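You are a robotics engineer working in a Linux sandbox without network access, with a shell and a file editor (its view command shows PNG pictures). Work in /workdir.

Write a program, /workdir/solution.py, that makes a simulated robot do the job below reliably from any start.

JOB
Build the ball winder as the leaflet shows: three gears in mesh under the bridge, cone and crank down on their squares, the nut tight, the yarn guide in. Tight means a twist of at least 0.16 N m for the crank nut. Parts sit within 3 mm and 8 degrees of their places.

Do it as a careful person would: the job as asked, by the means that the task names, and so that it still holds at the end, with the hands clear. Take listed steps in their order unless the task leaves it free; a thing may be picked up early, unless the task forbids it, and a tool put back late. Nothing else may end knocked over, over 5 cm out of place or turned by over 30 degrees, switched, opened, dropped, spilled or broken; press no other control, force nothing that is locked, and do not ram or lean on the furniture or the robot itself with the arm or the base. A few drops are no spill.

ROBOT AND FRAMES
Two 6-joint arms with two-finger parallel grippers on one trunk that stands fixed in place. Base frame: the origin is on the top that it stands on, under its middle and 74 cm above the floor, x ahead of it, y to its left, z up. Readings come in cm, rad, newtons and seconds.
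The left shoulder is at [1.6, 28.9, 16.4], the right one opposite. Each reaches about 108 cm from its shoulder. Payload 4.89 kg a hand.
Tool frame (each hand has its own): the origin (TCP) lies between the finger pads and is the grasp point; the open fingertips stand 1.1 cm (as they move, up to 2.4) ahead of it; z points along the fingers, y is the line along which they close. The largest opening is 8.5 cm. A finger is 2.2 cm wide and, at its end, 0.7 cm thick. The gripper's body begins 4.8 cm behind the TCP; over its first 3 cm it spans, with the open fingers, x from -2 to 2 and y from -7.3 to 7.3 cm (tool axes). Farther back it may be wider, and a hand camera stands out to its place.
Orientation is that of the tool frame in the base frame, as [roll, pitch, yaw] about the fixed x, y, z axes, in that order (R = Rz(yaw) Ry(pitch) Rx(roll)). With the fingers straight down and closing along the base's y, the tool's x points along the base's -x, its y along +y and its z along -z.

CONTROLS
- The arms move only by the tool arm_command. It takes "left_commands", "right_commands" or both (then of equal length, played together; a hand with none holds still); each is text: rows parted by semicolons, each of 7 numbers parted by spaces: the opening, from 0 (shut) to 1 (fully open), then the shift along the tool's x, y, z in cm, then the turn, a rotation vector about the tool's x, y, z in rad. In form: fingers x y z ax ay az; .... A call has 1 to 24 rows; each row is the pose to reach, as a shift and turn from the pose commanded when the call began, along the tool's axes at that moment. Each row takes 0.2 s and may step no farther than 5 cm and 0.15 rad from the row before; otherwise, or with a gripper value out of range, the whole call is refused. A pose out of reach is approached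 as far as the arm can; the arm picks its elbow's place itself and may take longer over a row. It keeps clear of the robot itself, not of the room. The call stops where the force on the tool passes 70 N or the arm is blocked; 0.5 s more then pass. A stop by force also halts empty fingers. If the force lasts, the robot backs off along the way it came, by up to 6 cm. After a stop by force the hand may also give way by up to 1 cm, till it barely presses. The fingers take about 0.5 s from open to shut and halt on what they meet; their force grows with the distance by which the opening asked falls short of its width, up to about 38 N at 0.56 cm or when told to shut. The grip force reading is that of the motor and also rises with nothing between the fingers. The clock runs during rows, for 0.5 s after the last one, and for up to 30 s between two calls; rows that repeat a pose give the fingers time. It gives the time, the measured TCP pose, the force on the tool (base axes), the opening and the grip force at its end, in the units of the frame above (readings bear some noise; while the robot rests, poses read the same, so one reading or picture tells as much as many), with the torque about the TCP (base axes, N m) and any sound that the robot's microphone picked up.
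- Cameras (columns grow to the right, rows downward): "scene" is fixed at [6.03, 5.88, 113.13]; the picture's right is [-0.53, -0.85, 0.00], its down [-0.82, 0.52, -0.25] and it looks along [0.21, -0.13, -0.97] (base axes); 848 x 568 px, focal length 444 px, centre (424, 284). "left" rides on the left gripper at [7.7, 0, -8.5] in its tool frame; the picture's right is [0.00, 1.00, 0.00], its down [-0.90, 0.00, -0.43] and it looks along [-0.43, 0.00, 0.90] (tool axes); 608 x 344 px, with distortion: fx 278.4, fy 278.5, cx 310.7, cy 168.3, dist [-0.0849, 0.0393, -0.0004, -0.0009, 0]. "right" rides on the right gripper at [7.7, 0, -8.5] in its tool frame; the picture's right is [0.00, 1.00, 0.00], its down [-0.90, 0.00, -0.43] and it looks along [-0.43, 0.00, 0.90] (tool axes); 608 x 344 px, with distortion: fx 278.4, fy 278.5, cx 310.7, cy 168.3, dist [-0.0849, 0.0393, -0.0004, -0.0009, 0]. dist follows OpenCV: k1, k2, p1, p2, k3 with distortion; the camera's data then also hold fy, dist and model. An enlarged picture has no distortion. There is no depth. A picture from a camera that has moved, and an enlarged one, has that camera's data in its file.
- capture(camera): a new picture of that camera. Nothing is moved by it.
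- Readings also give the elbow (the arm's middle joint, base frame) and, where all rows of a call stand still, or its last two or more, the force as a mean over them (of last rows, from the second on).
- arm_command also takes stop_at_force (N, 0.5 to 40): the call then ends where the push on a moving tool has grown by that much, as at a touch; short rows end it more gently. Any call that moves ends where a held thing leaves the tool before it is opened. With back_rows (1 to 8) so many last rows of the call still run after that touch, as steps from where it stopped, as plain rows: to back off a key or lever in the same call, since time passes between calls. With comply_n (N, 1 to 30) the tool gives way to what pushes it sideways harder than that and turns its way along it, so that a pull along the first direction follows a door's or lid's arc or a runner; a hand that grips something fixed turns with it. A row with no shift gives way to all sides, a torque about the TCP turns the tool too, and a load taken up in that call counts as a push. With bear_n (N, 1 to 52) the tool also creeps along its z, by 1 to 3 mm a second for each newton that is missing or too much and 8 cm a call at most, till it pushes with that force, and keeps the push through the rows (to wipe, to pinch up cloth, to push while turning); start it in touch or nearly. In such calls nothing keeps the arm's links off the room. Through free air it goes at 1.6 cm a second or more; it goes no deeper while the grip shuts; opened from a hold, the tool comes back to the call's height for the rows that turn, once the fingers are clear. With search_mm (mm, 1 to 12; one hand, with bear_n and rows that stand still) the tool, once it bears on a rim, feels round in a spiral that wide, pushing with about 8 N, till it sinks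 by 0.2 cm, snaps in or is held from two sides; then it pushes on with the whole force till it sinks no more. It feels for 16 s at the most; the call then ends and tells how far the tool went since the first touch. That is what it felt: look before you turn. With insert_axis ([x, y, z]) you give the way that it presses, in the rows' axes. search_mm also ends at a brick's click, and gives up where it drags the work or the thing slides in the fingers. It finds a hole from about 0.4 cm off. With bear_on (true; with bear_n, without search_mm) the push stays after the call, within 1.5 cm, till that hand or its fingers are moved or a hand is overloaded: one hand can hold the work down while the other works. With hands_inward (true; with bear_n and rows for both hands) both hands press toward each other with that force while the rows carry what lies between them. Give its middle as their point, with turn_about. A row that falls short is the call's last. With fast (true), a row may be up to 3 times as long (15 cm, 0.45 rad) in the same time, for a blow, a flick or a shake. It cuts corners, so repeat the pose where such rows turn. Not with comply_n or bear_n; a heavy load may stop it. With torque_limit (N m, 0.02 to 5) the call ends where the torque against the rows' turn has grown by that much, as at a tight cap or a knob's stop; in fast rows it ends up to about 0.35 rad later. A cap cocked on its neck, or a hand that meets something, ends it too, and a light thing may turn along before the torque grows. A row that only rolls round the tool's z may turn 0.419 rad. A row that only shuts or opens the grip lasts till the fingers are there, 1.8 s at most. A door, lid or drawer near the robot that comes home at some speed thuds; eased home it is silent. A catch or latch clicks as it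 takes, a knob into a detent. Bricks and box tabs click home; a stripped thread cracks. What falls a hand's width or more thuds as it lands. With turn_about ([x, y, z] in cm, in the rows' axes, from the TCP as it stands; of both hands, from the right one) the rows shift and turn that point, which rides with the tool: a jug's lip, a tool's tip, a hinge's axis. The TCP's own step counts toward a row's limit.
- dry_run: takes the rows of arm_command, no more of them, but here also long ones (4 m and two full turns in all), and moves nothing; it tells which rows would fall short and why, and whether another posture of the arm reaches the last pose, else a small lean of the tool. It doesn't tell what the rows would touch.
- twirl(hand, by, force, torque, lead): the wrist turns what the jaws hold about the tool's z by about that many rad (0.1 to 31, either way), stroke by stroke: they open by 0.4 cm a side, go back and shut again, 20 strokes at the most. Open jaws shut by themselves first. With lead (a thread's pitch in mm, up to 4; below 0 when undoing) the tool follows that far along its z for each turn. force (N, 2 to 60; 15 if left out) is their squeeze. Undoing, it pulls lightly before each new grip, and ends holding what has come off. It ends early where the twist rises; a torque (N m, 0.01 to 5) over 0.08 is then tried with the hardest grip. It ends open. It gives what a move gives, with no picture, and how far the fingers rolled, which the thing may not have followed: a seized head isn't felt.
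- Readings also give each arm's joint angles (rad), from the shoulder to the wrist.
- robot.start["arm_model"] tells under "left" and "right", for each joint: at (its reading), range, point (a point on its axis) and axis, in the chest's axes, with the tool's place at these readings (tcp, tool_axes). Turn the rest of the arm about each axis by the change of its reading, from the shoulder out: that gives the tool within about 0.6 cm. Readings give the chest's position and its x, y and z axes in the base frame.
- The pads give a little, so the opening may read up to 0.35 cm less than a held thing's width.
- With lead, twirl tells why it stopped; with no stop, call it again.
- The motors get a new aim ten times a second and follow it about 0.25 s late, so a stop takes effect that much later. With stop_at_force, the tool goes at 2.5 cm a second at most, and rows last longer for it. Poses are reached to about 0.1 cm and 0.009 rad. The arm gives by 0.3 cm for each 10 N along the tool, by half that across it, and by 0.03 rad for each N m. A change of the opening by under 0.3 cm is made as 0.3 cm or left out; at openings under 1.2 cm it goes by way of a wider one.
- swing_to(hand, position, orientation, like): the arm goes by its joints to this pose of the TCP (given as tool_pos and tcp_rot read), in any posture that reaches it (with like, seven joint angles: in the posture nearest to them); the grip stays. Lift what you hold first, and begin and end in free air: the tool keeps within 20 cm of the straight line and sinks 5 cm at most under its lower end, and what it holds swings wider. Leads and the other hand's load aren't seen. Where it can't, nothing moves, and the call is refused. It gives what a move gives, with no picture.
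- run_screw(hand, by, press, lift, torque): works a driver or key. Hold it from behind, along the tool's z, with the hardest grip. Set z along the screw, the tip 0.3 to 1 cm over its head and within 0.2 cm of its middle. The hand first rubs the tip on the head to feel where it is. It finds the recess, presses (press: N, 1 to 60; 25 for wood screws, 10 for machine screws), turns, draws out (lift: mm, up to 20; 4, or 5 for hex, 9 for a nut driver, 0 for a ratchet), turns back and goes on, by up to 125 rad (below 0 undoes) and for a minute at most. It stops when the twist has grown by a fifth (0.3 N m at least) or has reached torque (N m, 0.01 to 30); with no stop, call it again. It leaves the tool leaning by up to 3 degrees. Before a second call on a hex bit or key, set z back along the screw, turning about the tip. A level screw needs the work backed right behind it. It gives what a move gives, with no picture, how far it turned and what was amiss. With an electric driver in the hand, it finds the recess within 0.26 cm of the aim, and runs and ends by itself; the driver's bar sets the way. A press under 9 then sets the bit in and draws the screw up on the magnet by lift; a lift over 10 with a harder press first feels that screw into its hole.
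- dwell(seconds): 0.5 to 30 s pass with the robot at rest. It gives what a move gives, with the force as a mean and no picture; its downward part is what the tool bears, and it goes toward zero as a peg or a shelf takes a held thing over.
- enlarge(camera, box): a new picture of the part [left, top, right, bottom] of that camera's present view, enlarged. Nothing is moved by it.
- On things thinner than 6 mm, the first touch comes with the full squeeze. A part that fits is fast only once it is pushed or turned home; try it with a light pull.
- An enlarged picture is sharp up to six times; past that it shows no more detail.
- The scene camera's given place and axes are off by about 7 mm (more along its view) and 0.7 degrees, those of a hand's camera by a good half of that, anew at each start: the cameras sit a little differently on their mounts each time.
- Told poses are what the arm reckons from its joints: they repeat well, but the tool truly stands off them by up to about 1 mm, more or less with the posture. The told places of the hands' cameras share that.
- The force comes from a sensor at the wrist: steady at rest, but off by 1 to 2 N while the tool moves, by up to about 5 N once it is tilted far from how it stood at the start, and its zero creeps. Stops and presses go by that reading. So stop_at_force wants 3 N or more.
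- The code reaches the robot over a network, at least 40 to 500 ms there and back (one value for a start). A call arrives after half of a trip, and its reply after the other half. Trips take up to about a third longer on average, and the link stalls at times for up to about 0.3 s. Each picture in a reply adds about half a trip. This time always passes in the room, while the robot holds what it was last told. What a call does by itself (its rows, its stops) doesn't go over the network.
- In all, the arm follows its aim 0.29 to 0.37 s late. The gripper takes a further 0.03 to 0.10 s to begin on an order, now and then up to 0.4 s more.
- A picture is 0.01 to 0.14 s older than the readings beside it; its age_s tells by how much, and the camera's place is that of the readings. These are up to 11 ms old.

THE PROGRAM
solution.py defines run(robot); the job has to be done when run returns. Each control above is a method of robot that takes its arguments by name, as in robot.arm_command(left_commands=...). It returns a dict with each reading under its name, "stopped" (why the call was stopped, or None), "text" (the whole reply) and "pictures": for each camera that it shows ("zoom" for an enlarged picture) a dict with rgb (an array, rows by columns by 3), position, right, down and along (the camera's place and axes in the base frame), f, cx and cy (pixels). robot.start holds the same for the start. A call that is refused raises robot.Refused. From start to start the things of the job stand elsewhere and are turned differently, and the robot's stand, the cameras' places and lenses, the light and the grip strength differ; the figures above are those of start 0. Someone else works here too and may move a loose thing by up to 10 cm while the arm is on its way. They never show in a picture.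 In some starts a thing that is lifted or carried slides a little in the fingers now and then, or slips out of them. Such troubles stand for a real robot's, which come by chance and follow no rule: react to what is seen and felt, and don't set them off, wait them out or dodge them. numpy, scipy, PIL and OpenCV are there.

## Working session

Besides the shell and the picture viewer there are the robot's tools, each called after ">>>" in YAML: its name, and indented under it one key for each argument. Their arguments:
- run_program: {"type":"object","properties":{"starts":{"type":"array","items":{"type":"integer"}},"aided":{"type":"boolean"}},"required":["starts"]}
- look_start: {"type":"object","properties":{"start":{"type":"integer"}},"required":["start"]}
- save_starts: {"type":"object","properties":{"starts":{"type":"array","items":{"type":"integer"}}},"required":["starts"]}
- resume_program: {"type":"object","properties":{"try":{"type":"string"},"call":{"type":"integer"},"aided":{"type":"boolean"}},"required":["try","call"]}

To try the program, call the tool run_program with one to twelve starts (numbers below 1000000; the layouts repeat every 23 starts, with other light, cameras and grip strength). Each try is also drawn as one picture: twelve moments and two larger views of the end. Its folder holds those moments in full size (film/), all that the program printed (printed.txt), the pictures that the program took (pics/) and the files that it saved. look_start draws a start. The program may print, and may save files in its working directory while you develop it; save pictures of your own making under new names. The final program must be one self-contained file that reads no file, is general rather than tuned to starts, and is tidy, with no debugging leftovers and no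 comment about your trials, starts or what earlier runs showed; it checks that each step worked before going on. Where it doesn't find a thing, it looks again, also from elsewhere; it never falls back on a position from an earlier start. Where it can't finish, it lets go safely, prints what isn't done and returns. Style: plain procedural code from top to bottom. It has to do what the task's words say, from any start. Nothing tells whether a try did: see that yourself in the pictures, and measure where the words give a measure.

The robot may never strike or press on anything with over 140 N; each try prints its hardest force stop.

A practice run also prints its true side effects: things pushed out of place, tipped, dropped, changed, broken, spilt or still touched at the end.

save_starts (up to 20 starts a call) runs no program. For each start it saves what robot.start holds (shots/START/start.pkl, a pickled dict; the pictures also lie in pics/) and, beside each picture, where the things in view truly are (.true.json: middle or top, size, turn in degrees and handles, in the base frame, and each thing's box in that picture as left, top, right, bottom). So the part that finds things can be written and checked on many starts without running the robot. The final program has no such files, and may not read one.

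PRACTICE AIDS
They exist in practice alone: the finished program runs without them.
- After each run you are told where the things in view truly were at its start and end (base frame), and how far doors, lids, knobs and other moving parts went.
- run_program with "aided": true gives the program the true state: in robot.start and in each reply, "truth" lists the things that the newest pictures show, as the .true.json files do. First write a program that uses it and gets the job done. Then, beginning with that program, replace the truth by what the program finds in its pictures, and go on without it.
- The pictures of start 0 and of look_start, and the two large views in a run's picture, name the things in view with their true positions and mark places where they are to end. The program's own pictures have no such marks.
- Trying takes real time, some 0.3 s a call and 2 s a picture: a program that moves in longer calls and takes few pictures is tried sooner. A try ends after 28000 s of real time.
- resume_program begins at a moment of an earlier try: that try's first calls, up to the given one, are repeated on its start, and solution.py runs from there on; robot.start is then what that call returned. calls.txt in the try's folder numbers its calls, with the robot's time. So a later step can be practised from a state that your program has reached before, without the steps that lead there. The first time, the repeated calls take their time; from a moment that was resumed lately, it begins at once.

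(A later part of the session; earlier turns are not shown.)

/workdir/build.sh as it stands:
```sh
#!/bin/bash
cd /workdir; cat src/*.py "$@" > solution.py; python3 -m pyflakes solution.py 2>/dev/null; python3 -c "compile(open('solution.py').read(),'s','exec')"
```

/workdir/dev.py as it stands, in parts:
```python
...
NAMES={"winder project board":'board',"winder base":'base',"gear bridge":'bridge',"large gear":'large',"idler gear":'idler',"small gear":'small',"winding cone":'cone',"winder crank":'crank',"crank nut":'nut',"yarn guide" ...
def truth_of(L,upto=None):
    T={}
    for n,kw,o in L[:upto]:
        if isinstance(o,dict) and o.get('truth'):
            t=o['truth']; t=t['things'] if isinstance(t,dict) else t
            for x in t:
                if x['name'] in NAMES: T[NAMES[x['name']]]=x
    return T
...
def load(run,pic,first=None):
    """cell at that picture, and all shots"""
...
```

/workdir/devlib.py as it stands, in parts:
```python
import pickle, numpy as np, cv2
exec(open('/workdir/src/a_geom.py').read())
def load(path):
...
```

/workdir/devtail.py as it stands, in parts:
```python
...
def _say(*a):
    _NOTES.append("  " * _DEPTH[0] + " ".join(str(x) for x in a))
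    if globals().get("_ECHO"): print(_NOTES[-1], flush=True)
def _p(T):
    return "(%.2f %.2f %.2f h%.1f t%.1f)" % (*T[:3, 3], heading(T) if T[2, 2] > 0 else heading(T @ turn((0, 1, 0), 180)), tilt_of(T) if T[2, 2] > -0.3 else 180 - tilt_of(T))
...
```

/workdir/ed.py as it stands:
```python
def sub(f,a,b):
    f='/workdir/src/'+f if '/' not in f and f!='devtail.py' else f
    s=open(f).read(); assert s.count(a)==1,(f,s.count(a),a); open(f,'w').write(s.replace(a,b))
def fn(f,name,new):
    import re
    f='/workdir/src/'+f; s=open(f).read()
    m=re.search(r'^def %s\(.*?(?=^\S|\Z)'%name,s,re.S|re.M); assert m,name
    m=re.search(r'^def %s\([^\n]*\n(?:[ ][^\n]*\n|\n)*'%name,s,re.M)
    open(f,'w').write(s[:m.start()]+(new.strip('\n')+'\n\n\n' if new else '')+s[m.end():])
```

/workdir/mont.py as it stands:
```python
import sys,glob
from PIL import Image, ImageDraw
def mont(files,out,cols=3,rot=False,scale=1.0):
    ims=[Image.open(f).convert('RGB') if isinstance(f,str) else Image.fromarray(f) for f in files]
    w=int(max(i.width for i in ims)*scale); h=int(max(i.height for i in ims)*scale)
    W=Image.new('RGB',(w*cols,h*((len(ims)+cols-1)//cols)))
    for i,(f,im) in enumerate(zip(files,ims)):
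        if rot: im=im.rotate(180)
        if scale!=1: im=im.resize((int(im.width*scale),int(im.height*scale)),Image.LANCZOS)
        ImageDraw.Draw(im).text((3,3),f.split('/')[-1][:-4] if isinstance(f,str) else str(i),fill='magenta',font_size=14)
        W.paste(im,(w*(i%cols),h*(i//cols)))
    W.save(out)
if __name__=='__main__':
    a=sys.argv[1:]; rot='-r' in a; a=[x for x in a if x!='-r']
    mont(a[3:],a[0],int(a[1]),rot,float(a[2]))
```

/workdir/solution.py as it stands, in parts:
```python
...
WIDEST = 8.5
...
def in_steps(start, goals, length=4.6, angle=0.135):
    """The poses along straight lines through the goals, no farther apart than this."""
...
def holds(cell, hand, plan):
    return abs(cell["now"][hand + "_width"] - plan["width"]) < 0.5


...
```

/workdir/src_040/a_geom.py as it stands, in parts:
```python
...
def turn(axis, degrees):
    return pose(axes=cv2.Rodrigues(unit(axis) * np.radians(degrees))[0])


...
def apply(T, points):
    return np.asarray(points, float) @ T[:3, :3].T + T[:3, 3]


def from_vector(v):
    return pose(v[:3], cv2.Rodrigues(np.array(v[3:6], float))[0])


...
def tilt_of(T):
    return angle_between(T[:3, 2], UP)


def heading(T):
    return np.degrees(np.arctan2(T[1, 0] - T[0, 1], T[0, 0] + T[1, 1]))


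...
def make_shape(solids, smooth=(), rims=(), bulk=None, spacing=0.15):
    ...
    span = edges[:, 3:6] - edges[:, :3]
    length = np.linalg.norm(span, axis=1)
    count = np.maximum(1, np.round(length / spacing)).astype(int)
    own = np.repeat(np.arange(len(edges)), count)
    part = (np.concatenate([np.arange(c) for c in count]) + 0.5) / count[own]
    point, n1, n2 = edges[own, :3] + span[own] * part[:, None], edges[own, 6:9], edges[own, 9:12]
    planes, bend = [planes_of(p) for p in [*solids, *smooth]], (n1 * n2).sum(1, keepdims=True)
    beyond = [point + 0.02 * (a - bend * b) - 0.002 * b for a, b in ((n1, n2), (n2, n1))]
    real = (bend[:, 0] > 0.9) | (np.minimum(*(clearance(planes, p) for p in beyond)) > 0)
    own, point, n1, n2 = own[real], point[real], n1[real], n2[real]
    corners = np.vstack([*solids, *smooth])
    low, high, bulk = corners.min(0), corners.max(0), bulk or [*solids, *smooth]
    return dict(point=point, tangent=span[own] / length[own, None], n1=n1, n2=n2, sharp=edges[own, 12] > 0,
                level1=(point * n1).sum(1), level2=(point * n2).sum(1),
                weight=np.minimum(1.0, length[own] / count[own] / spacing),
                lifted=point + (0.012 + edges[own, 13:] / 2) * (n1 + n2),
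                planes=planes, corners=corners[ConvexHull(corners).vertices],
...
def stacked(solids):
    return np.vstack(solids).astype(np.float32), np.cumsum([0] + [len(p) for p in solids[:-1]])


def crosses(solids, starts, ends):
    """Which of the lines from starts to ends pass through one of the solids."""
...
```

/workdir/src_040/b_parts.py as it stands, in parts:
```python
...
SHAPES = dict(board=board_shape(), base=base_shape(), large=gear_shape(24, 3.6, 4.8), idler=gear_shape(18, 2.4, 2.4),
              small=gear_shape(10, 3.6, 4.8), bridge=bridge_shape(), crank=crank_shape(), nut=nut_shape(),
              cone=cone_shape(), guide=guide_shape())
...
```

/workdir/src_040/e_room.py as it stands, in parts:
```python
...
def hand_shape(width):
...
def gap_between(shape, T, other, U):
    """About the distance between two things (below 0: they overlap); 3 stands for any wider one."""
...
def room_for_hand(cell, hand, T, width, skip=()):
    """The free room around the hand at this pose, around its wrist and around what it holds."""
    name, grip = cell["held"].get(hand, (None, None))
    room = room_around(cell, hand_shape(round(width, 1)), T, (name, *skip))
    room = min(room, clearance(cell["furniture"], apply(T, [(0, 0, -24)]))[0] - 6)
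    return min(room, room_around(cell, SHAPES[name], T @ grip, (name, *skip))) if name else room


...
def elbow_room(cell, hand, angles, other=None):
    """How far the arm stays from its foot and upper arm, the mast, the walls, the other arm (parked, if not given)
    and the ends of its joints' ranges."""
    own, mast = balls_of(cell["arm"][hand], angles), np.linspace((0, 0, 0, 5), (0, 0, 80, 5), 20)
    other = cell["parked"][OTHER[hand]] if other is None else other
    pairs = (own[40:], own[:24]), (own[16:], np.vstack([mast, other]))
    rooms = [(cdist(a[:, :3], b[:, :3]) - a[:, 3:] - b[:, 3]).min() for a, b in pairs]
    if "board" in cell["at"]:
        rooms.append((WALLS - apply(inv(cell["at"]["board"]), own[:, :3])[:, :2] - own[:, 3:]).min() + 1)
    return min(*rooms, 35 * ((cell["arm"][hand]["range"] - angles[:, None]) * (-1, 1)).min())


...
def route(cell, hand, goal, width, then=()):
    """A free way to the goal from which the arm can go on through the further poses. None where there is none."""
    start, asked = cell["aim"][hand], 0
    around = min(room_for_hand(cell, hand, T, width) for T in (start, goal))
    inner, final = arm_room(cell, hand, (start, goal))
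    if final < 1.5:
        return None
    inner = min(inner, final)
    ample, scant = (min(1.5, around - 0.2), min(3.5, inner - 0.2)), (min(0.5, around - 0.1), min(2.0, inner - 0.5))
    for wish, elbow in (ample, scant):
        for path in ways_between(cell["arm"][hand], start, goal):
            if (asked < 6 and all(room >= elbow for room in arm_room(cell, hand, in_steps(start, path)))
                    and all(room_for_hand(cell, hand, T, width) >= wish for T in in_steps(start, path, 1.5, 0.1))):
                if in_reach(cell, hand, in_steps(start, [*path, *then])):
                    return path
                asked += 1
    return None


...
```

```bash
cd /workdir && ./build.sh; awk '/^> do_step  nut/,/> fit_part/' runs/041_start119/notes.txt | cut -c1-330 | head -60; cat devtail.py | head -90
```

```text
> do_step  nut #227 t=331
  > look_for  nut #227 t=331
    > confirm  nut (20.65 -35.75 0.90 h11.2 t0.0) #227 t=331
      = locate  nut [pic52] (20.65 -35.75 0.90 h11.2 t0.0) -> [0.67 (20.55 -35.85 1.02 h8.3 t0.2)]  
    < confirm  -> [pic52]  
  < look_for  -> [pic52]  
  > close_in  nut [pic52] False #231 t=337
    refined nut [pic53] 0.73 (20.52 -35.85 0.98 h8.3 t1.0) by [-0.01  0.01 -0.04] [-0.51  1.08 -0.02]
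    refined nut [pic52 pic53] 0.69 (20.51 -35.81 1.00 h8.2 t1.7) by [-0.    0.01  0.02] [ 1.52  0.33 -0.09]
  < close_in  -> plan[right direct=False cost=14.9 w=4.6/6.8 G=(0.74 0.00 2.92 h0.0 t30.0)]  
  = is_seated  nut 1.00 -> False off [ -8.49 -43.29  -7.04   1.32   1.04  -0.  ] 
  > take_hold  nut plan[right direct=False cost=14.9 w=4.6/6.8 G=(0.74 0.00 2.92 h0.0 t30.0)] #235 t=344
    #237 t=348 arm_command {'stop_at_force': 8} [21.37, -35.81, 3.84] F [0.9, -1.9, -3.3] M [0.23, 0.38, -0.09] w 4.64 |  []
  < take_hold  -> True  
  > lift  nut plan[right direct=False cost=14.9 w=4.6/6.8 G=(0.74 0.00 2.92 h0.0 t30.0)] #238 t=350
  < lift  -> True  
  > put_down  nut plan[right direct=False cost=14.9 w=4.6/6.8 G=(0.74 0.00 2.92 h0.0 t30.0)] #239 t=352
    refined nut [pic54] 0.64 (20.47 -35.77 3.50 h8.4 t1.3) by [-0.05  0.05 -0.  ] [-0.37 -0.38  0.21]
    #243 t=356 arm_command {} [34.42, -30.36, 7.0] F [-0.2, -1.2, -1.7] M [0.16, 0.27, -0.01] w 2.75 | row 10 (right hand): the force on the tool passed its limit at 77 N (the re ['stops so far: 1, the hardest at 77 N']
    #246 t=360 arm_command {'stop_at_force': 5} [38.2, -27.61, 5.02] F [1.1, -3.0, 0.2] M [0.31, 0.13, -0.15] w 2.75 | row 6 (right hand): the force on the tool changed by as much as was asked;  ['stops so far: 1, the hardest at 77 N']
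  < put_down  -> None  
  > look_for  nut #248 t=363
    > confirm  nut (37.55 -28.14 2.12 h45.0 t0.7) #248 t=363
      = locate  nut [pic55] (37.55 -28.14 2.12 h45.0 t0.7) -> [0.72 (37.58 -28.16 1.01 h45.0 t0.5)]  
    < confirm  -> [pic55]  
  < look_for  -> [pic55]  
  > close_in  nut [pic55] False #252 t=366
    refined nut [pic56] 0.58 (37.54 -28.16 1.01 h45.0 t0.2) by [-0.03  0.   -0.  ] [0.1  0.19 0.03]
    refined nut [pic55 pic56] 0.62 (37.56 -28.17 0.96 h45.0 t0.5) by [ 0.02 -0.01 -0.05] [-0.34  0.3  -0.05]
  < close_in  -> plan[right direct=True cost=0.7 w=4.6/6.8 G=(-0.00 0.00 2.69 h-67.5 t0.0)]  
  = is_seated  nut 1.00 -> False off [-15.24 -36.25  -7.08  -0.26   0.37   0.  ] 
  > take_hold  nut plan[right direct=True cost=0.7 w=4.6/6.8 G=(-0.00 0.00 2.69 h-67.5 t0.0)] #256 t=370
    #258 t=375 arm_command {'stop_at_force': 8} [37.57, -28.13, 3.63] F [0.8, 0.8, 0.2] M [-0.11, 0.15, 0.01] w 4.64 |  ['stops so far: 1, the hardest at 77 N']
  < take_hold  -> True  
  > lift  nut plan[right direct=True cost=0.7 w=4.6/6.8 G=(-0.00 0.00 2.69 h-67.5 t0.0)] #259 t=376
  < lift  -> True  
  > fit_part  nut plan[right direct=True cost=0.7 w=4.6/6.8 G=(-0.00 0.00 2.69 h-67.5 t0.0)] #260 t=378


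# ---- development only
import pickle, time as _time, traceback as _tb
_LOG, _NOTES, _PICS = [], [], []
np.set_printoptions(suppress=True, linewidth=170, precision=2)
_DEPTH = [0]
def _say(*a):
    _NOTES.append("  " * _DEPTH[0] + " ".join(str(x) for x in a))
    if globals().get("_ECHO"): print(_NOTES[-1], flush=True)
def _p(T):
    return "(%.2f %.2f %.2f h%.1f t%.1f)" % (*T[:3, 3], heading(T) if T[2, 2] > 0 else heading(T @ turn((0, 1, 0), 180)), tilt_of(T) if T[2, 2] > -0.3 else 180 - tilt_of(T))
def _f(x):
    if isinstance(x, np.ndarray) and x.shape == (4, 4): return _p(x)
    if isinstance(x, dict):
        if "robot" in x: return ""
        if "rgb" in x: return "pic%s" % x.get("n")
        if "ready" in x and "direct" in x: return "plan[%s direct=%s cost=%.1f w=%.1f/%.1f G=%s]" % (x["hand"], x["direct"], x["cost"], x["opening"], x["wide"], _p(x["pose"]))
        return "{}"
    if isinstance(x, (list, tuple)): return "[" + " ".join(_f(y) for y in x[:4]) + "]" if not (len(x) and isinstance(x[0], np.ndarray) and x[0].shape[1:] == (4,) and x[0].shape != (4, 4)) else ""
    if isinstance(x, (float, np.floating)): return "%.2f" % x
    return str(x)
class _Rec:
    def __init__(s, robot):
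        s.r = robot; s.start = robot.start; s.Refused = robot.Refused; s.n = 0; s.t = 0
        _LOG.append(("start", {}, dict(robot.start)))
    def __getattr__(s, name):
        f = getattr(s.r, name)
        def call(**kw):
            s.n += 1
            try:
                out = f(**kw)
            except s.Refused as e:
                _LOG.append((name, kw, ("refused", str(e)))); _say("REFUSED", name, e); raise
            _LOG.append((name, kw, dict(out))); s.t = out.get("time", s.t)
            h = "left" if "left_commands" in kw or kw.get("hand") == "left" else "right"
            if name == "dry_run":
                if "short" in out["text"]: _say("dry:", out["text"][:150].replace("\n", " "))
            elif name in ("twirl", "arm_command") and (out.get("stopped") or len(kw) > 1):
                _say("#%d t=%.0f %s %s" % (s.n, s.t, name, {k: v for k, v in kw.items() if "commands" not in k}), out[h + "_tool_pos"], "F", out[h + "_ft_force"], "M", out[h + "_moment"], "w", out[h + "_width"], "|", (out.get("stopped") or "").replace("stopped in ", "")[:75],
                     [l for l in out["text"].split("\n") if not l.startswith(("left", "right", "time", "chest")) and "stopped" not in l])
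            return out
        return call
def _trace(name, after=None, nest=True):
    f = globals().get(name)
    if f is None: return
    def g(*a, **k):
        args = " ".join(_f(x) for x in a)
        if nest: _say(">", name, args, "#%d t=%.0f" % (_R[0].n, _R[0].t))
        _DEPTH[0] += nest; t = _time.process_time()
        try: out = f(*a, **k)
        finally: _DEPTH[0] -= nest
        t = _time.process_time() - t
        _say("<" if nest else "=", name, "" if nest else args, "->", _f(out), after(out, *a) if after else "", "(%.0fs)" % t if t > 3 else "")
        return out
    globals()[name] = g
_take = take
def take(cell, hand, *a, **k):
    s = _take(cell, hand, *a, **k); s["n"] = len(_PICS)
    _PICS.append(dict(call=_R[0].n, shot={k: v for k, v in s.items() if k not in ("lab", "rgb")}, at=dict(cell["at"]), held=dict(cell["held"]), done=list(cell["done"]), mount=dict(cell["mount"]), what=a[:1]))
    return s
for _n in ("do_step", "look_for", "close_in", "take_hold", "lift", "fit_part", "put_down", "sits_right", "tighten", "lose", "push_home", "twist_on_nut"): _trace(_n)
for _n in ("locate", "find_board"): _trace(_n, nest=False)
_trace("calibrate", lambda o, c, h: "%s base %s" % (to_vector(c["mount"][h]).round(4).tolist(), _p(c["at"]["base"])), False)
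_trace("follow_base", lambda o, c, s: "%s sup %.2f" % (_p(c["at"]["base"]), edge_support(SHAPES["base"], c["at"]["base"], s, sight_blocks(c, s, "base"))), False)
_trace("sightings", nest=False)
_trace("follow_crank", lambda o, c, s: _p(c["at"]["crank"]), False)
for _n in ("search_near", "confirm", "nudge"): _trace(_n)
def _tr(name):
    full = dict(bridge="gear bridge", cone="winding cone", crank="winder crank", nut="crank nut", guide="yarn guide").get(name, name + " gear")
    for e in _LOG[::-1][:6]:
        for t in (isinstance(e[2], dict) and e[2].get("truth")) or []:
            if t["name"] == full: return "true %s yaw %s" % (t["centre"], t["yaw"])
_trace("follow_gear", lambda o, c, n: "%s %s" % (_p(c["at"][n]), _tr(n)))
_trace("is_seated", lambda o, c, n, *a: "off %s" % (to_vector(inv(nearest_seat(c, n, c["at"][n])) @ c["at"][n]) * (1, 1, 1, 57, 57, 57)).round(2), False)
_lsq = least_squares
def least_squares(*a, **k):
    out = _lsq(*a, **k); _say("cal rms %.2f" % np.sqrt(np.mean(out.fun ** 2)), ["%.2f" % edge_support(SHAPES["base"], k["args"][0] if 0 else shift(*out.x[6:8]) @ k["args"][0] @ spin(out.x[8]), [dict(s[0], pose=s[0]["told"] @ from_vector(out.x))]) for s in k["args"][1]]); return out
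_refined = refined
def refined(name, T, shots, *a, **k):
    out = _refined(name, T, shots, *a, **k)
    if _tb.extract_stack()[-2].name not in ("locate", "calibrate"):
        _say("refined", name, _f(shots), "%.2f" % out[0], _p(out[1]), "by", (apply(out[1], SHAPES[name]["middle"]) - apply(T, SHAPES[name]["middle"])), np.degrees(to_vector(out[1] @ inv(T))[3:]))
    return out
_run = run
_R = []
def run(robot):
    t0 = _time.process_time(); _R.append(_Rec(robot))
    if "_ST" in globals(): _LOG[0] = ("start", {}, dict(_ST["start"], **_ST["now"]))
    try:
```

```bash
cd /workdir && cat > t47.py <<'EOF'
from dev import *
cell,shots,L,PP=load('runs/041_start119',54)
print({n:T[:3,3].round(1).tolist() for n,T in cell['at'].items()}, cell['held'].keys())
print({n:x['centre'] for n,x in truth_of(L,243).items()})
for k in (242,243,244,245): print(k,L[k][0],str(L[k][1])[:60],L[k][2]['text'][:600] if k==243 else '')
rows=np.array([r.split() for r in L[243][1]['right_commands'].split(';')],float)
A=cell['aim']['right']
for r in rows:
    T=A@from_vector(r[1:]); H=hand_shape(2.8)
    print(T[:3,3],round(heading(T@turn((0,1,0),180))),round(180-tilt_of(T)),'room',round(room_for_hand(cell,'right',T,2.75),2),{n:round(float(gap_between(H,T,SHAPES[n],U)),1) for n,U in cell['at'].items() if gap_between(H,T,SHAPES[n],U)<3})
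EOF
python3 t47.py
```

```text
{'base': [22.7, 2.0, -0.0], 'board': [30.8, 2.0, 0.0], 'guide': [28.7, -29.0, 1.3], 'cone': [36.8, -17.3, 0.9], 'large': [22.8, 8.2, 2.4], 'idler': [22.8, 1.9, 2.4], 'small': [22.8, -2.4, 2.5], 'bridge': [22.8, 3.9, 5.1], 'crank': [22.8, 8.2, 6.1]} dict_keys(['right'])
{'large': [22.7, 8.2, 4.7], 'idler': [22.7, 1.8, 3.5], 'small': [22.7, -2.4, 4.7], 'bridge': [22.7, 3.8, 5.4], 'cone': [36.8, -17.3, 4.9], 'crank': [20.3, 8.2, 8.0], 'guide': [28.7, -29.0, 6.5], 'nut': [20.4, -35.9, 4.3], 'board': [30.7, 2.0, 1.4], 'base': [22.7, 2.0, 4.7]}
242 dry_run {'right_commands': '0.0000 -2.9098 0.4320 -2.6222 -0.0115 -0 
243 arm_command {'right_commands': '0.0000 -1.4549 0.2160 -1.3111 -0.0057 -0 time: 355.8
left_tool_pos: [48.03, 35.07, 41.95]
left_tcp_rot: [-3.141, -0.002, 3.138]
left_ft_force: [0.7, 0.0, -0.8]
left_moment: [0.0, 0.08, 0.01]
left_width: 8.51
left_grasp_force: 0.1
left_joint angles: [-0.154, -0.187, 0.0, 1.55, 1.363, 1.573, -0.159]
left_elbow: [-1.72, 40.1, 58.2]
right_tool_pos: [34.42, -30.36, 7.0]
right_tcp_rot: [3.096, -0.499, -3.039]
right_ft_force: [-0.2, -1.2, -1.7]
right_moment: [0.16, 0.27, -0.01]
right_width: 2.75
right_grasp_force: 42.5
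right_joint angles: [-0.044, 0.028, 0.0, 2.264, 1.791, 1.595, -0.127]
right_elbow: [7.29, -41.31, 58.9]
right joints allow 
244 dry_run {'right_commands': '0.0000 -0.5758 0.1909 -0.1079 0.0585 0.0 
245 arm_command {'right_commands': '0.0000 -0.5758 0.1909 -0.1079 0.0585 0.0 
[ 23.183 -35.304   6.782] 8 31 room 0.89 {'board': 2.9, 'guide': 0.9}
[ 25.057 -34.827   7.164] 7 31 room -0.55 {'guide': -0.5}
[ 26.959 -34.165   7.319] 6 30 room -1.0 {'board': 2.0, 'guide': -1.0}
[ 28.86  -33.502   7.474] 5 30 room -0.59 {'board': 1.7, 'guide': -0.6}
[ 30.75  -32.644   7.399] 4 30 room 0.23 {'board': 2.0, 'guide': 0.2}
[ 32.64  -31.786   7.323] 3 30 room 0.84 {'board': 2.8, 'guide': 0.8}
[ 34.312 -30.835   7.052] 2 30 room 2.11 {'guide': 2.1}
[ 35.985 -29.884   6.781] 1 30 room 1.61 {}
[ 37.27  -29.007   6.426] 1 30 room 0.25 {'board': 2.9}
[ 38.555 -28.131   6.071] 0 30 room -1.09 {'board': 2.5}
```

```bash
cd /workdir && cat > t48.py <<'EOF'
from dev import *
for run in ('runs/041_start119','runs/039_start113','runs/039_start102'):
    L=pickle.load(open(run+'/log.pkl','rb')); last=None
    for k in range(10,len(L),10):
        t=truth_of(L,k); s=[(n,t[n]['centre'][:2],t[n]['yaw']) for n in ('board','base') if n in t]
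        if s!=last: print(run[-3:],k,s); last=s
EOF
python3 t48.py | head -30; grep -n "room_for_hand\|room_around" src/*.py | cut -c1-170
```

```text
119 10 [('board', [30.7, 2.0], -90.0), ('base', [22.7, 2.0], -90.0)]
119 250 [('board', [33.1, 3.8], -86.0), ('base', [25.1, 3.2], -86.0)]
119 280 [('board', [33.1, 3.8], -86.0), ('base', [25.0, 3.2], -86.0)]
113 10 [('board', [30.7, 2.0], -90.0), ('base', [22.7, 2.0], -90.0)]
113 470 [('board', [30.7, 1.6], -90.0), ('base', [22.7, 1.6], -90.0)]
113 600 [('board', [30.7, 1.6], -90.0), ('base', [22.6, 1.8], -90.0)]
113 620 [('board', [30.7, 1.6], -90.0), ('base', [22.6, 1.9], -90.0)]
102 10 [('board', [35.7, -3.0], -90.0), ('base', [27.7, -3.0], -90.0)]
102 470 [('board', [35.7, -3.0], -90.0), ('base', [27.7, -2.9], -90.0)]
102 480 [('board', [35.7, -3.0], -90.0), ('base', [27.6, -2.9], -90.0)]
src/e_room.py:48:def room_around(cell, shape, T, skip=()):
src/e_room.py:53:def room_for_hand(cell, hand, T, width, skip=()):
src/e_room.py:56:    room = room_around(cell, hand_shape(round(width, 1)), T, (name, *skip))
src/e_room.py:58:    return min(room, room_around(cell, SHAPES[name], T @ grip, (name, *skip))) if name else room
src/e_room.py:162:    around = min(room_for_hand(cell, hand, T, width) for T in (start, goal))
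src/e_room.py:171:                    and all(room_for_hand(cell, hand, T, width) >= wish for T in in_steps(start, path, 1.5, 0.1))):
src/g_look.py:49:        if (tries < 6 and free and elbow_room(cell, hand, angles) > 3.5 and room_for_hand(cell, hand, goal, WIDEST) > 2
src/g_look.py:125:            and room_around(cell, SHAPES[name], T, [name]) < 0.7)
src/h_task.py:103:        elif (all(room_around(cell, hand_open, tool @ shift(0, 0, -back), [name]) > 0.1 for back in (0, 3))
src/h_task.py:115:    return max(spots, key=lambda spot: min(0.0, room_around(cell, free, pose(spot), [name]) - 0.25))
src/h_task.py:138:        rooms = [room_around(cell, hand_open, tool @ shift(0, 0, -back), [name]) for back in (0, 0.7, 2.5, 4.5)]
src/h_task.py:142:            if openings and room_around(cell, hand_shape(round(w, 1)), ready) > 0.7]
src/i_hold.py:138:    skin, middle, room = apply(T, shape["skin"]), apply(T, shape["middle"]), room_around(cell, shape, T, [name])
src/i_hold.py:143:        if all(room_around(cell, shape, pose(part * far * way) @ T, [name]) > room - 0.4 for part in (0.2, 0.5, 1)):
src/i_hold.py:151:        if all(room_around(cell, fist, U, [name][:k > 1]) > 0.3 for k, U in enumerate(path)):
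```

```bash
cd /workdir && cat > t48.py <<'EOF'
from dev import *
for run in sorted(glob.glob('runs/03[789]_start*')):
    try: L=pickle.load(open(run+'/log.pkl','rb'))
    except Exception as e: continue
    out=[]
    for k,(n,kw,o) in enumerate(L):
        if isinstance(o,dict) and o.get('truth'):
            t={NAMES.get(x['name']):x for x in o['truth']}
            if 'board' in t and 'base' in t:
                s=(tuple(t['board']['centre'][:2]),tuple(t['base']['centre'][:2]),t['board']['yaw'],t['base']['yaw'])
                if not out or out[-1][1]!=s: out.append((k,s))
    print(run[5:],out[:6])
EOF
python3 t48.py | cut -c1-330
```

```text
037_start103 [(0, ((35.7, -3.0), (27.7, -3.0), -90.0, -90.0))]
037_start104 [(6, ((30.7, 2.0), (22.7, 2.0), -90.0, -90.0)), (271, ((30.7, 2.0), (22.6, 2.0), -90.0, -90.0)), (289, ((30.7, 2.0), (22.6, 1.9), -90.0, -90.0)), (340, ((30.7, 2.0), (22.6, 2.0), -90.0, -90.0))]
037_start105 [(0, ((35.7, -3.0), (27.7, -3.0), -90.0, -90.0)), (256, ((35.7, -3.0), (27.6, -3.0), -90.0, -90.0))]
037_start106 [(0, ((30.7, 2.0), (22.7, 2.0), -90.0, -90.0)), (275, ((30.7, 2.0), (22.6, 2.0), -90.0, -90.0)), (322, ((30.7, 2.0), (22.7, 2.0), -90.0, -90.0))]
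037_start107 [(6, ((30.7, 2.0), (22.7, 2.0), -90.0, -90.0)), (241, ((30.7, 2.0), (22.6, 2.0), -90.0, -90.0))]
037_start108 [(0, ((35.7, 2.0), (27.7, 2.0), -90.0, -90.0)), (238, ((35.7, 2.0), (27.6, 2.0), -90.0, -90.0))]
037_start109 [(6, ((30.7, 2.0), (22.7, 2.0), -90.0, -90.0))]
037_start110 [(0, ((35.7, 2.0), (27.7, 2.0), -90.0, -90.0))]
038_start102 [(0, ((35.7, -3.0), (27.7, -3.0), -90.0, -90.0)), (430, ((35.7, -3.0), (27.7, -3.1), -90.0, -90.0))]
038_start111 [(6, ((30.7, 2.0), (22.7, 2.0), -90.0, -90.0))]
038_start112 [(6, ((30.7, 2.0), (22.7, 2.0), -90.0, -90.0)), (536, ((30.7, 2.0), (22.6, 2.0), -90.0, -90.0)), (550, ((30.7, 2.0), (22.6, 1.9), -90.0, -89.0)), (555, ((30.7, 2.0), (22.6, 1.9), -90.0, -90.0)), (575, ((30.7, 2.0), (22.6, 2.0), -90.0, -90.0))]
038_start113 [(6, ((30.7, 2.0), (22.7, 2.0), -90.0, -90.0))]
038_start114 [(0, ((35.7, -3.0), (27.7, -3.0), -90.0, -90.0)), (279, ((35.7, -3.0), (27.3, -3.0), -90.0, -88.0)), (294, ((35.7, -3.0), (27.1, -3.2), -90.0, -89.0)), (295, ((35.7, -3.0), (27.1, -3.3), -90.0, -89.0)), (314, ((35.7, -3.0), (27.2, -3.4), -90.0, -90.0)), (315, ((36.3, -3.2), (27.4, -3.4), -91.0, -91.0))]
038_start115 [(0, ((35.7, -3.0), (27.7, -3.0), -90.0, -90.0)), (481, ((35.7, -3.0), (27.6, -3.0), -90.0, -90.0)), (578, ((35.7, -3.0), (27.1, -2.7), -90.0, -92.0)), (579, ((35.7, -3.0), (27.1, -2.6), -90.0, -92.0)), (595, ((35.7, -3.0), (27.1, -2.7), -90.0, -93.0))]
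038_start97 [(6, ((30.7, 2.0), (22.7, 2.0), -90.0, -90.0)), (311, ((30.7, 2.0), (22.6, 2.0), -90.0, -90.0))]
038_start99 [(6, ((35.7, -3.0), (27.7, -3.0), -90.0, -90.0)), (487, ((35.7, -3.0), (27.6, -3.0), -90.0, -90.0))]
039_start102 [(0, ((35.7, -3.0), (27.7, -3.0), -90.0, -90.0)), (467, ((35.7, -3.0), (27.7, -2.9), -90.0, -90.0)), (470, ((35.7, -3.0), (27.6, -2.9), -90.0, -90.0))]
039_start111 [(6, ((30.7, 2.0), (22.7, 2.0), -90.0, -90.0)), (566, ((30.7, 2.0), (22.6, 2.0), -90.0, -90.0))]
039_start113 [(6, ((30.7, 2.0), (22.7, 2.0), -90.0, -90.0)), (469, ((30.7, 1.6), (22.7, 1.6), -90.0, -90.0)), (595, ((30.7, 1.6), (22.6, 1.8), -90.0, -90.0)), (613, ((30.7, 1.6), (22.6, 1.9), -90.0, -90.0))]
039_start114 [(0, ((35.7, -3.0), (27.7, -3.0), -90.0, -90.0)), (364, ((35.7, -3.0), (27.8, -3.1), -90.0, -90.0))]
```

```bash
cd /workdir && cat > p3.py <<'EOF'
from ed import *
fn('a_geom.py','clearance','''
def clearances(solids, points):
    """For each solid, how far each point stays outside it (below 0: inside)."""
    planes, first = stacked(solids)
    return np.maximum.reduceat(planes[:, :3] @ points.T.astype(np.float32) + planes[:, 3:], first)


def clearance(solids, points):
    return clearances(solids, points).min(0)
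''')
fn('e_room.py','room_around','''
def gaps_around(cell, shape, T, skip=()):
    """The distances from the shape at this pose to each piece of furniture and to each thing."""
    gaps = [gap_between(shape, T, SHAPES[name], U) for name, U in cell["at"].items() if name not in skip]
    return np.r_[clearances(cell["furniture"], apply(T, shape["skin"])).min(1), gaps]


def room_around(cell, shape, T, skip=()):
    return gaps_around(cell, shape, T, skip).min()
''')
fn('e_room.py','room_for_hand','''
def hand_gaps(cell, hand, T, width):
    """The gaps around the hand at this pose and around what it holds."""
    name, grip = cell["held"].get(hand, (None, None))
    gaps = gaps_around(cell, hand_shape(round(width, 1)), T)
    return np.minimum(gaps, gaps_around(cell, SHAPES[name], T @ grip)) if name else gaps


def hand_passes(cell, hand, T, width, wish, ends):
    """Whether the hand keeps this far from everything. Near an end of its way, the gaps that it has there will do."""
    for end, gaps in ends:
        if np.linalg.norm((T - end)[:2, 3]) < 7:
            wish = np.minimum(wish, gaps - 0.15)
    return (hand_gaps(cell, hand, T, width) >= wish).all()
''')
sub('e_room.py','''    """How far the arm stays from its foot and upper arm, the mast, the walls, the other arm (parked, if not given)
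    and the ends of its joints' ranges."""''','''    """How far the arm stays from its foot and upper arm, the mast, the walls, the leaflet, the other arm (parked, if
    not given) and the ends of its joints' ranges."""''')
sub('e_room.py','''own[:, 3:]).min() + 1)
''','''own[:, 3:]).min() + 1)
        rooms.append((clearance(cell["furniture"][-2:], own[32:64, :3]) - own[32:64, 3]).min() + 1)
''')
sub('e_room.py','''    around = min(room_for_hand(cell, hand, T, width) for T in (start, goal))
''','''    ends = [(T, hand_gaps(cell, hand, T, width)) for T in (start, goal)]
''')
sub('e_room.py','''    ample, scant = (min(1.5, around - 0.2), min(3.5, inner - 0.2)), (min(0.5, around - 0.1), min(2.0, inner - 0.5))
    for wish, elbow in (ample, scant):
''','''    for wish, elbow in ((1.5, min(3.5, inner - 0.2)), (0.5, min(2.0, inner - 0.5))):
''')
sub('e_room.py','all(room_for_hand(cell, hand, T, width) >= wish for T in in_steps(start, path, 1.5, 0.1))):','all(hand_passes(cell, hand, T, width, wish, ends) for T in in_steps(start, path, 1.5, 0.1))):')
sub('g_look.py','''        if (tries < 6 and free and elbow_room(cell, hand, angles) > 3.5 and room_for_hand(cell, hand, goal, WIDEST) > 2
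                and not crosses(blocks, target[None], eye[None])[0]):''','''        if (tries < 6 and free and elbow_room(cell, hand, angles) > 3.5 and hand_gaps(cell, hand, goal, WIDEST).min() > 2
                and not crosses(blocks, target[None], eye[None])[0]):'''.replace(''' and hand_gaps(cell, hand, goal, WIDEST).min() > 2
                and not''','''
                and hand_gaps(cell, hand, goal, WIDEST).min() > 2 and not'''))
EOF
python3 p3.py; grep -n 'cell\["held"\]\[hand\] = \|del cell\["at"\]\|cell\["at"\]\[name\] = \|cell\["at"\]\["nut"\] = ' src/*.py | cut -c1-160; ./build.sh; python3 lint.py;  awk 'length>120' solution.py; grep -n "room_for_hand" *.py | head
```

```text
src/g_look.py:192:    cell["at"][name] = T
src/g_look.py:243:            cell["at"][name] = carried @ cell["at"][name]
src/i_hold.py:22:        cell["at"][name] = above_ground(cell, name, T, shots[-1])
src/i_hold.py:64:            cell["held"][hand] = (name, inv(plan["pose"]))
src/i_hold.py:65:            del cell["at"][name]
src/i_hold.py:108:        cell["held"][hand] = (name, inv(tool) @ T)
src/i_hold.py:164:            cell["at"][name] = pose(max(0, (clear - path[1])[:3, 3] @ way - 1) * way) @ cell["at"][name]
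src/j_fit.py:116:            cell["at"][name] = old @ spin(heading(T) - heading(old))
src/j_fit.py:127:    cell["at"]["nut"] = held_at(cell, hand)
src/j_fit.py:136:        support, cell["at"]["nut"] = refined("nut", nut, shots, sight_blocks(cell, shots, "nut"))
src/j_fit.py:163:    support, cell["at"][name] = refined(name, cell["at"][name], shots, sight_blocks(cell, shots, name))
src/k_run.py:35:            cell["at"][name] = T
unused top {'run'}
run UNDEFINED {'refusal'}
triple blanks 0 lines 1752
e8.py:103:        if (tries < 6 and free and elbow_room(cell, hand, angles) > 3.5 and room_for_hand(cell, hand, goal, WIDEST) > 2
p3.py:22:fn('e_room.py','room_for_hand','''
p3.py:44:sub('e_room.py','''    around = min(room_for_hand(cell, hand, T, width) for T in (start, goal))
p3.py:51:sub('e_room.py','all(room_for_hand(cell, hand, T, width) >= wish for T in in_steps(start, path, 1.5, 0.1))):','all(hand_passes(cell, hand, T, width, wish, ends) for T in in_steps(start, path, 1.5, 0.1))):')
p3.py:52:sub('g_look.py','''        if (tries < 6 and free and elbow_room(cell, hand, angles) > 3.5 and room_for_hand(cell, hand, goal, WIDEST) > 2
t40.py:6:print(joints_for(arm,start), list(arm_room(cell,h,(start,goal))), [room_for_hand(cell,h,T,3.7) for T in (start,goal)])
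t40.py:8:    print(len(path), min(arm_room(cell,h,in_steps(start,path))), min(room_for_hand(cell,h,T,3.7) for T in in_steps(start,path,1.5,0.1)))
t47.py:10:    print(T[:3,3],round(heading(T@turn((0,1,0),180))),round(180-tilt_of(T)),'room',round(room_for_hand(cell,'right',T,2.75),2),{n:round(float(gap_between(H,T,SHAPES[n],U)),1) for n,U in cell['at'].items() if gap_between(H,T,SHAPES[n],U)<3})
```

```bash
cd /workdir && python3 - <<'EOF'
from ed import *
sub('devtail.py','_lsq = least_squares\n','''_route = route
def route(cell, hand, goal, width, then=()):
    t = _time.process_time(); path = _route(cell, hand, goal, width, then); t = _time.process_time() - t
    if path is None: _say("ROUTE none", hand, _p(cell["aim"][hand]), _p(goal), "%.1fs" % t)
    else:
        g = np.array([hand_gaps(cell, hand, T, width) for T in [cell["aim"][hand], *in_steps(cell["aim"][hand], path, 1.5, 0.1)]])
        if g.min() < 1.2 or t > 3: _say("ROUTE tight %.2f" % g.min(), (["table", "mast", "bracket", "foot", "foot", "leaflet", "cloths"][:len(cell["furniture"])] + list(cell["at"]))[g.min(0).argmin()], "ends %.2f %.2f" % (g[0].min(), g[-1].min()), "%.1fs" % t)
    return path
_lsq = least_squares
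''')
EOF
./build.sh devtail.py
```

```text
(no output)
```

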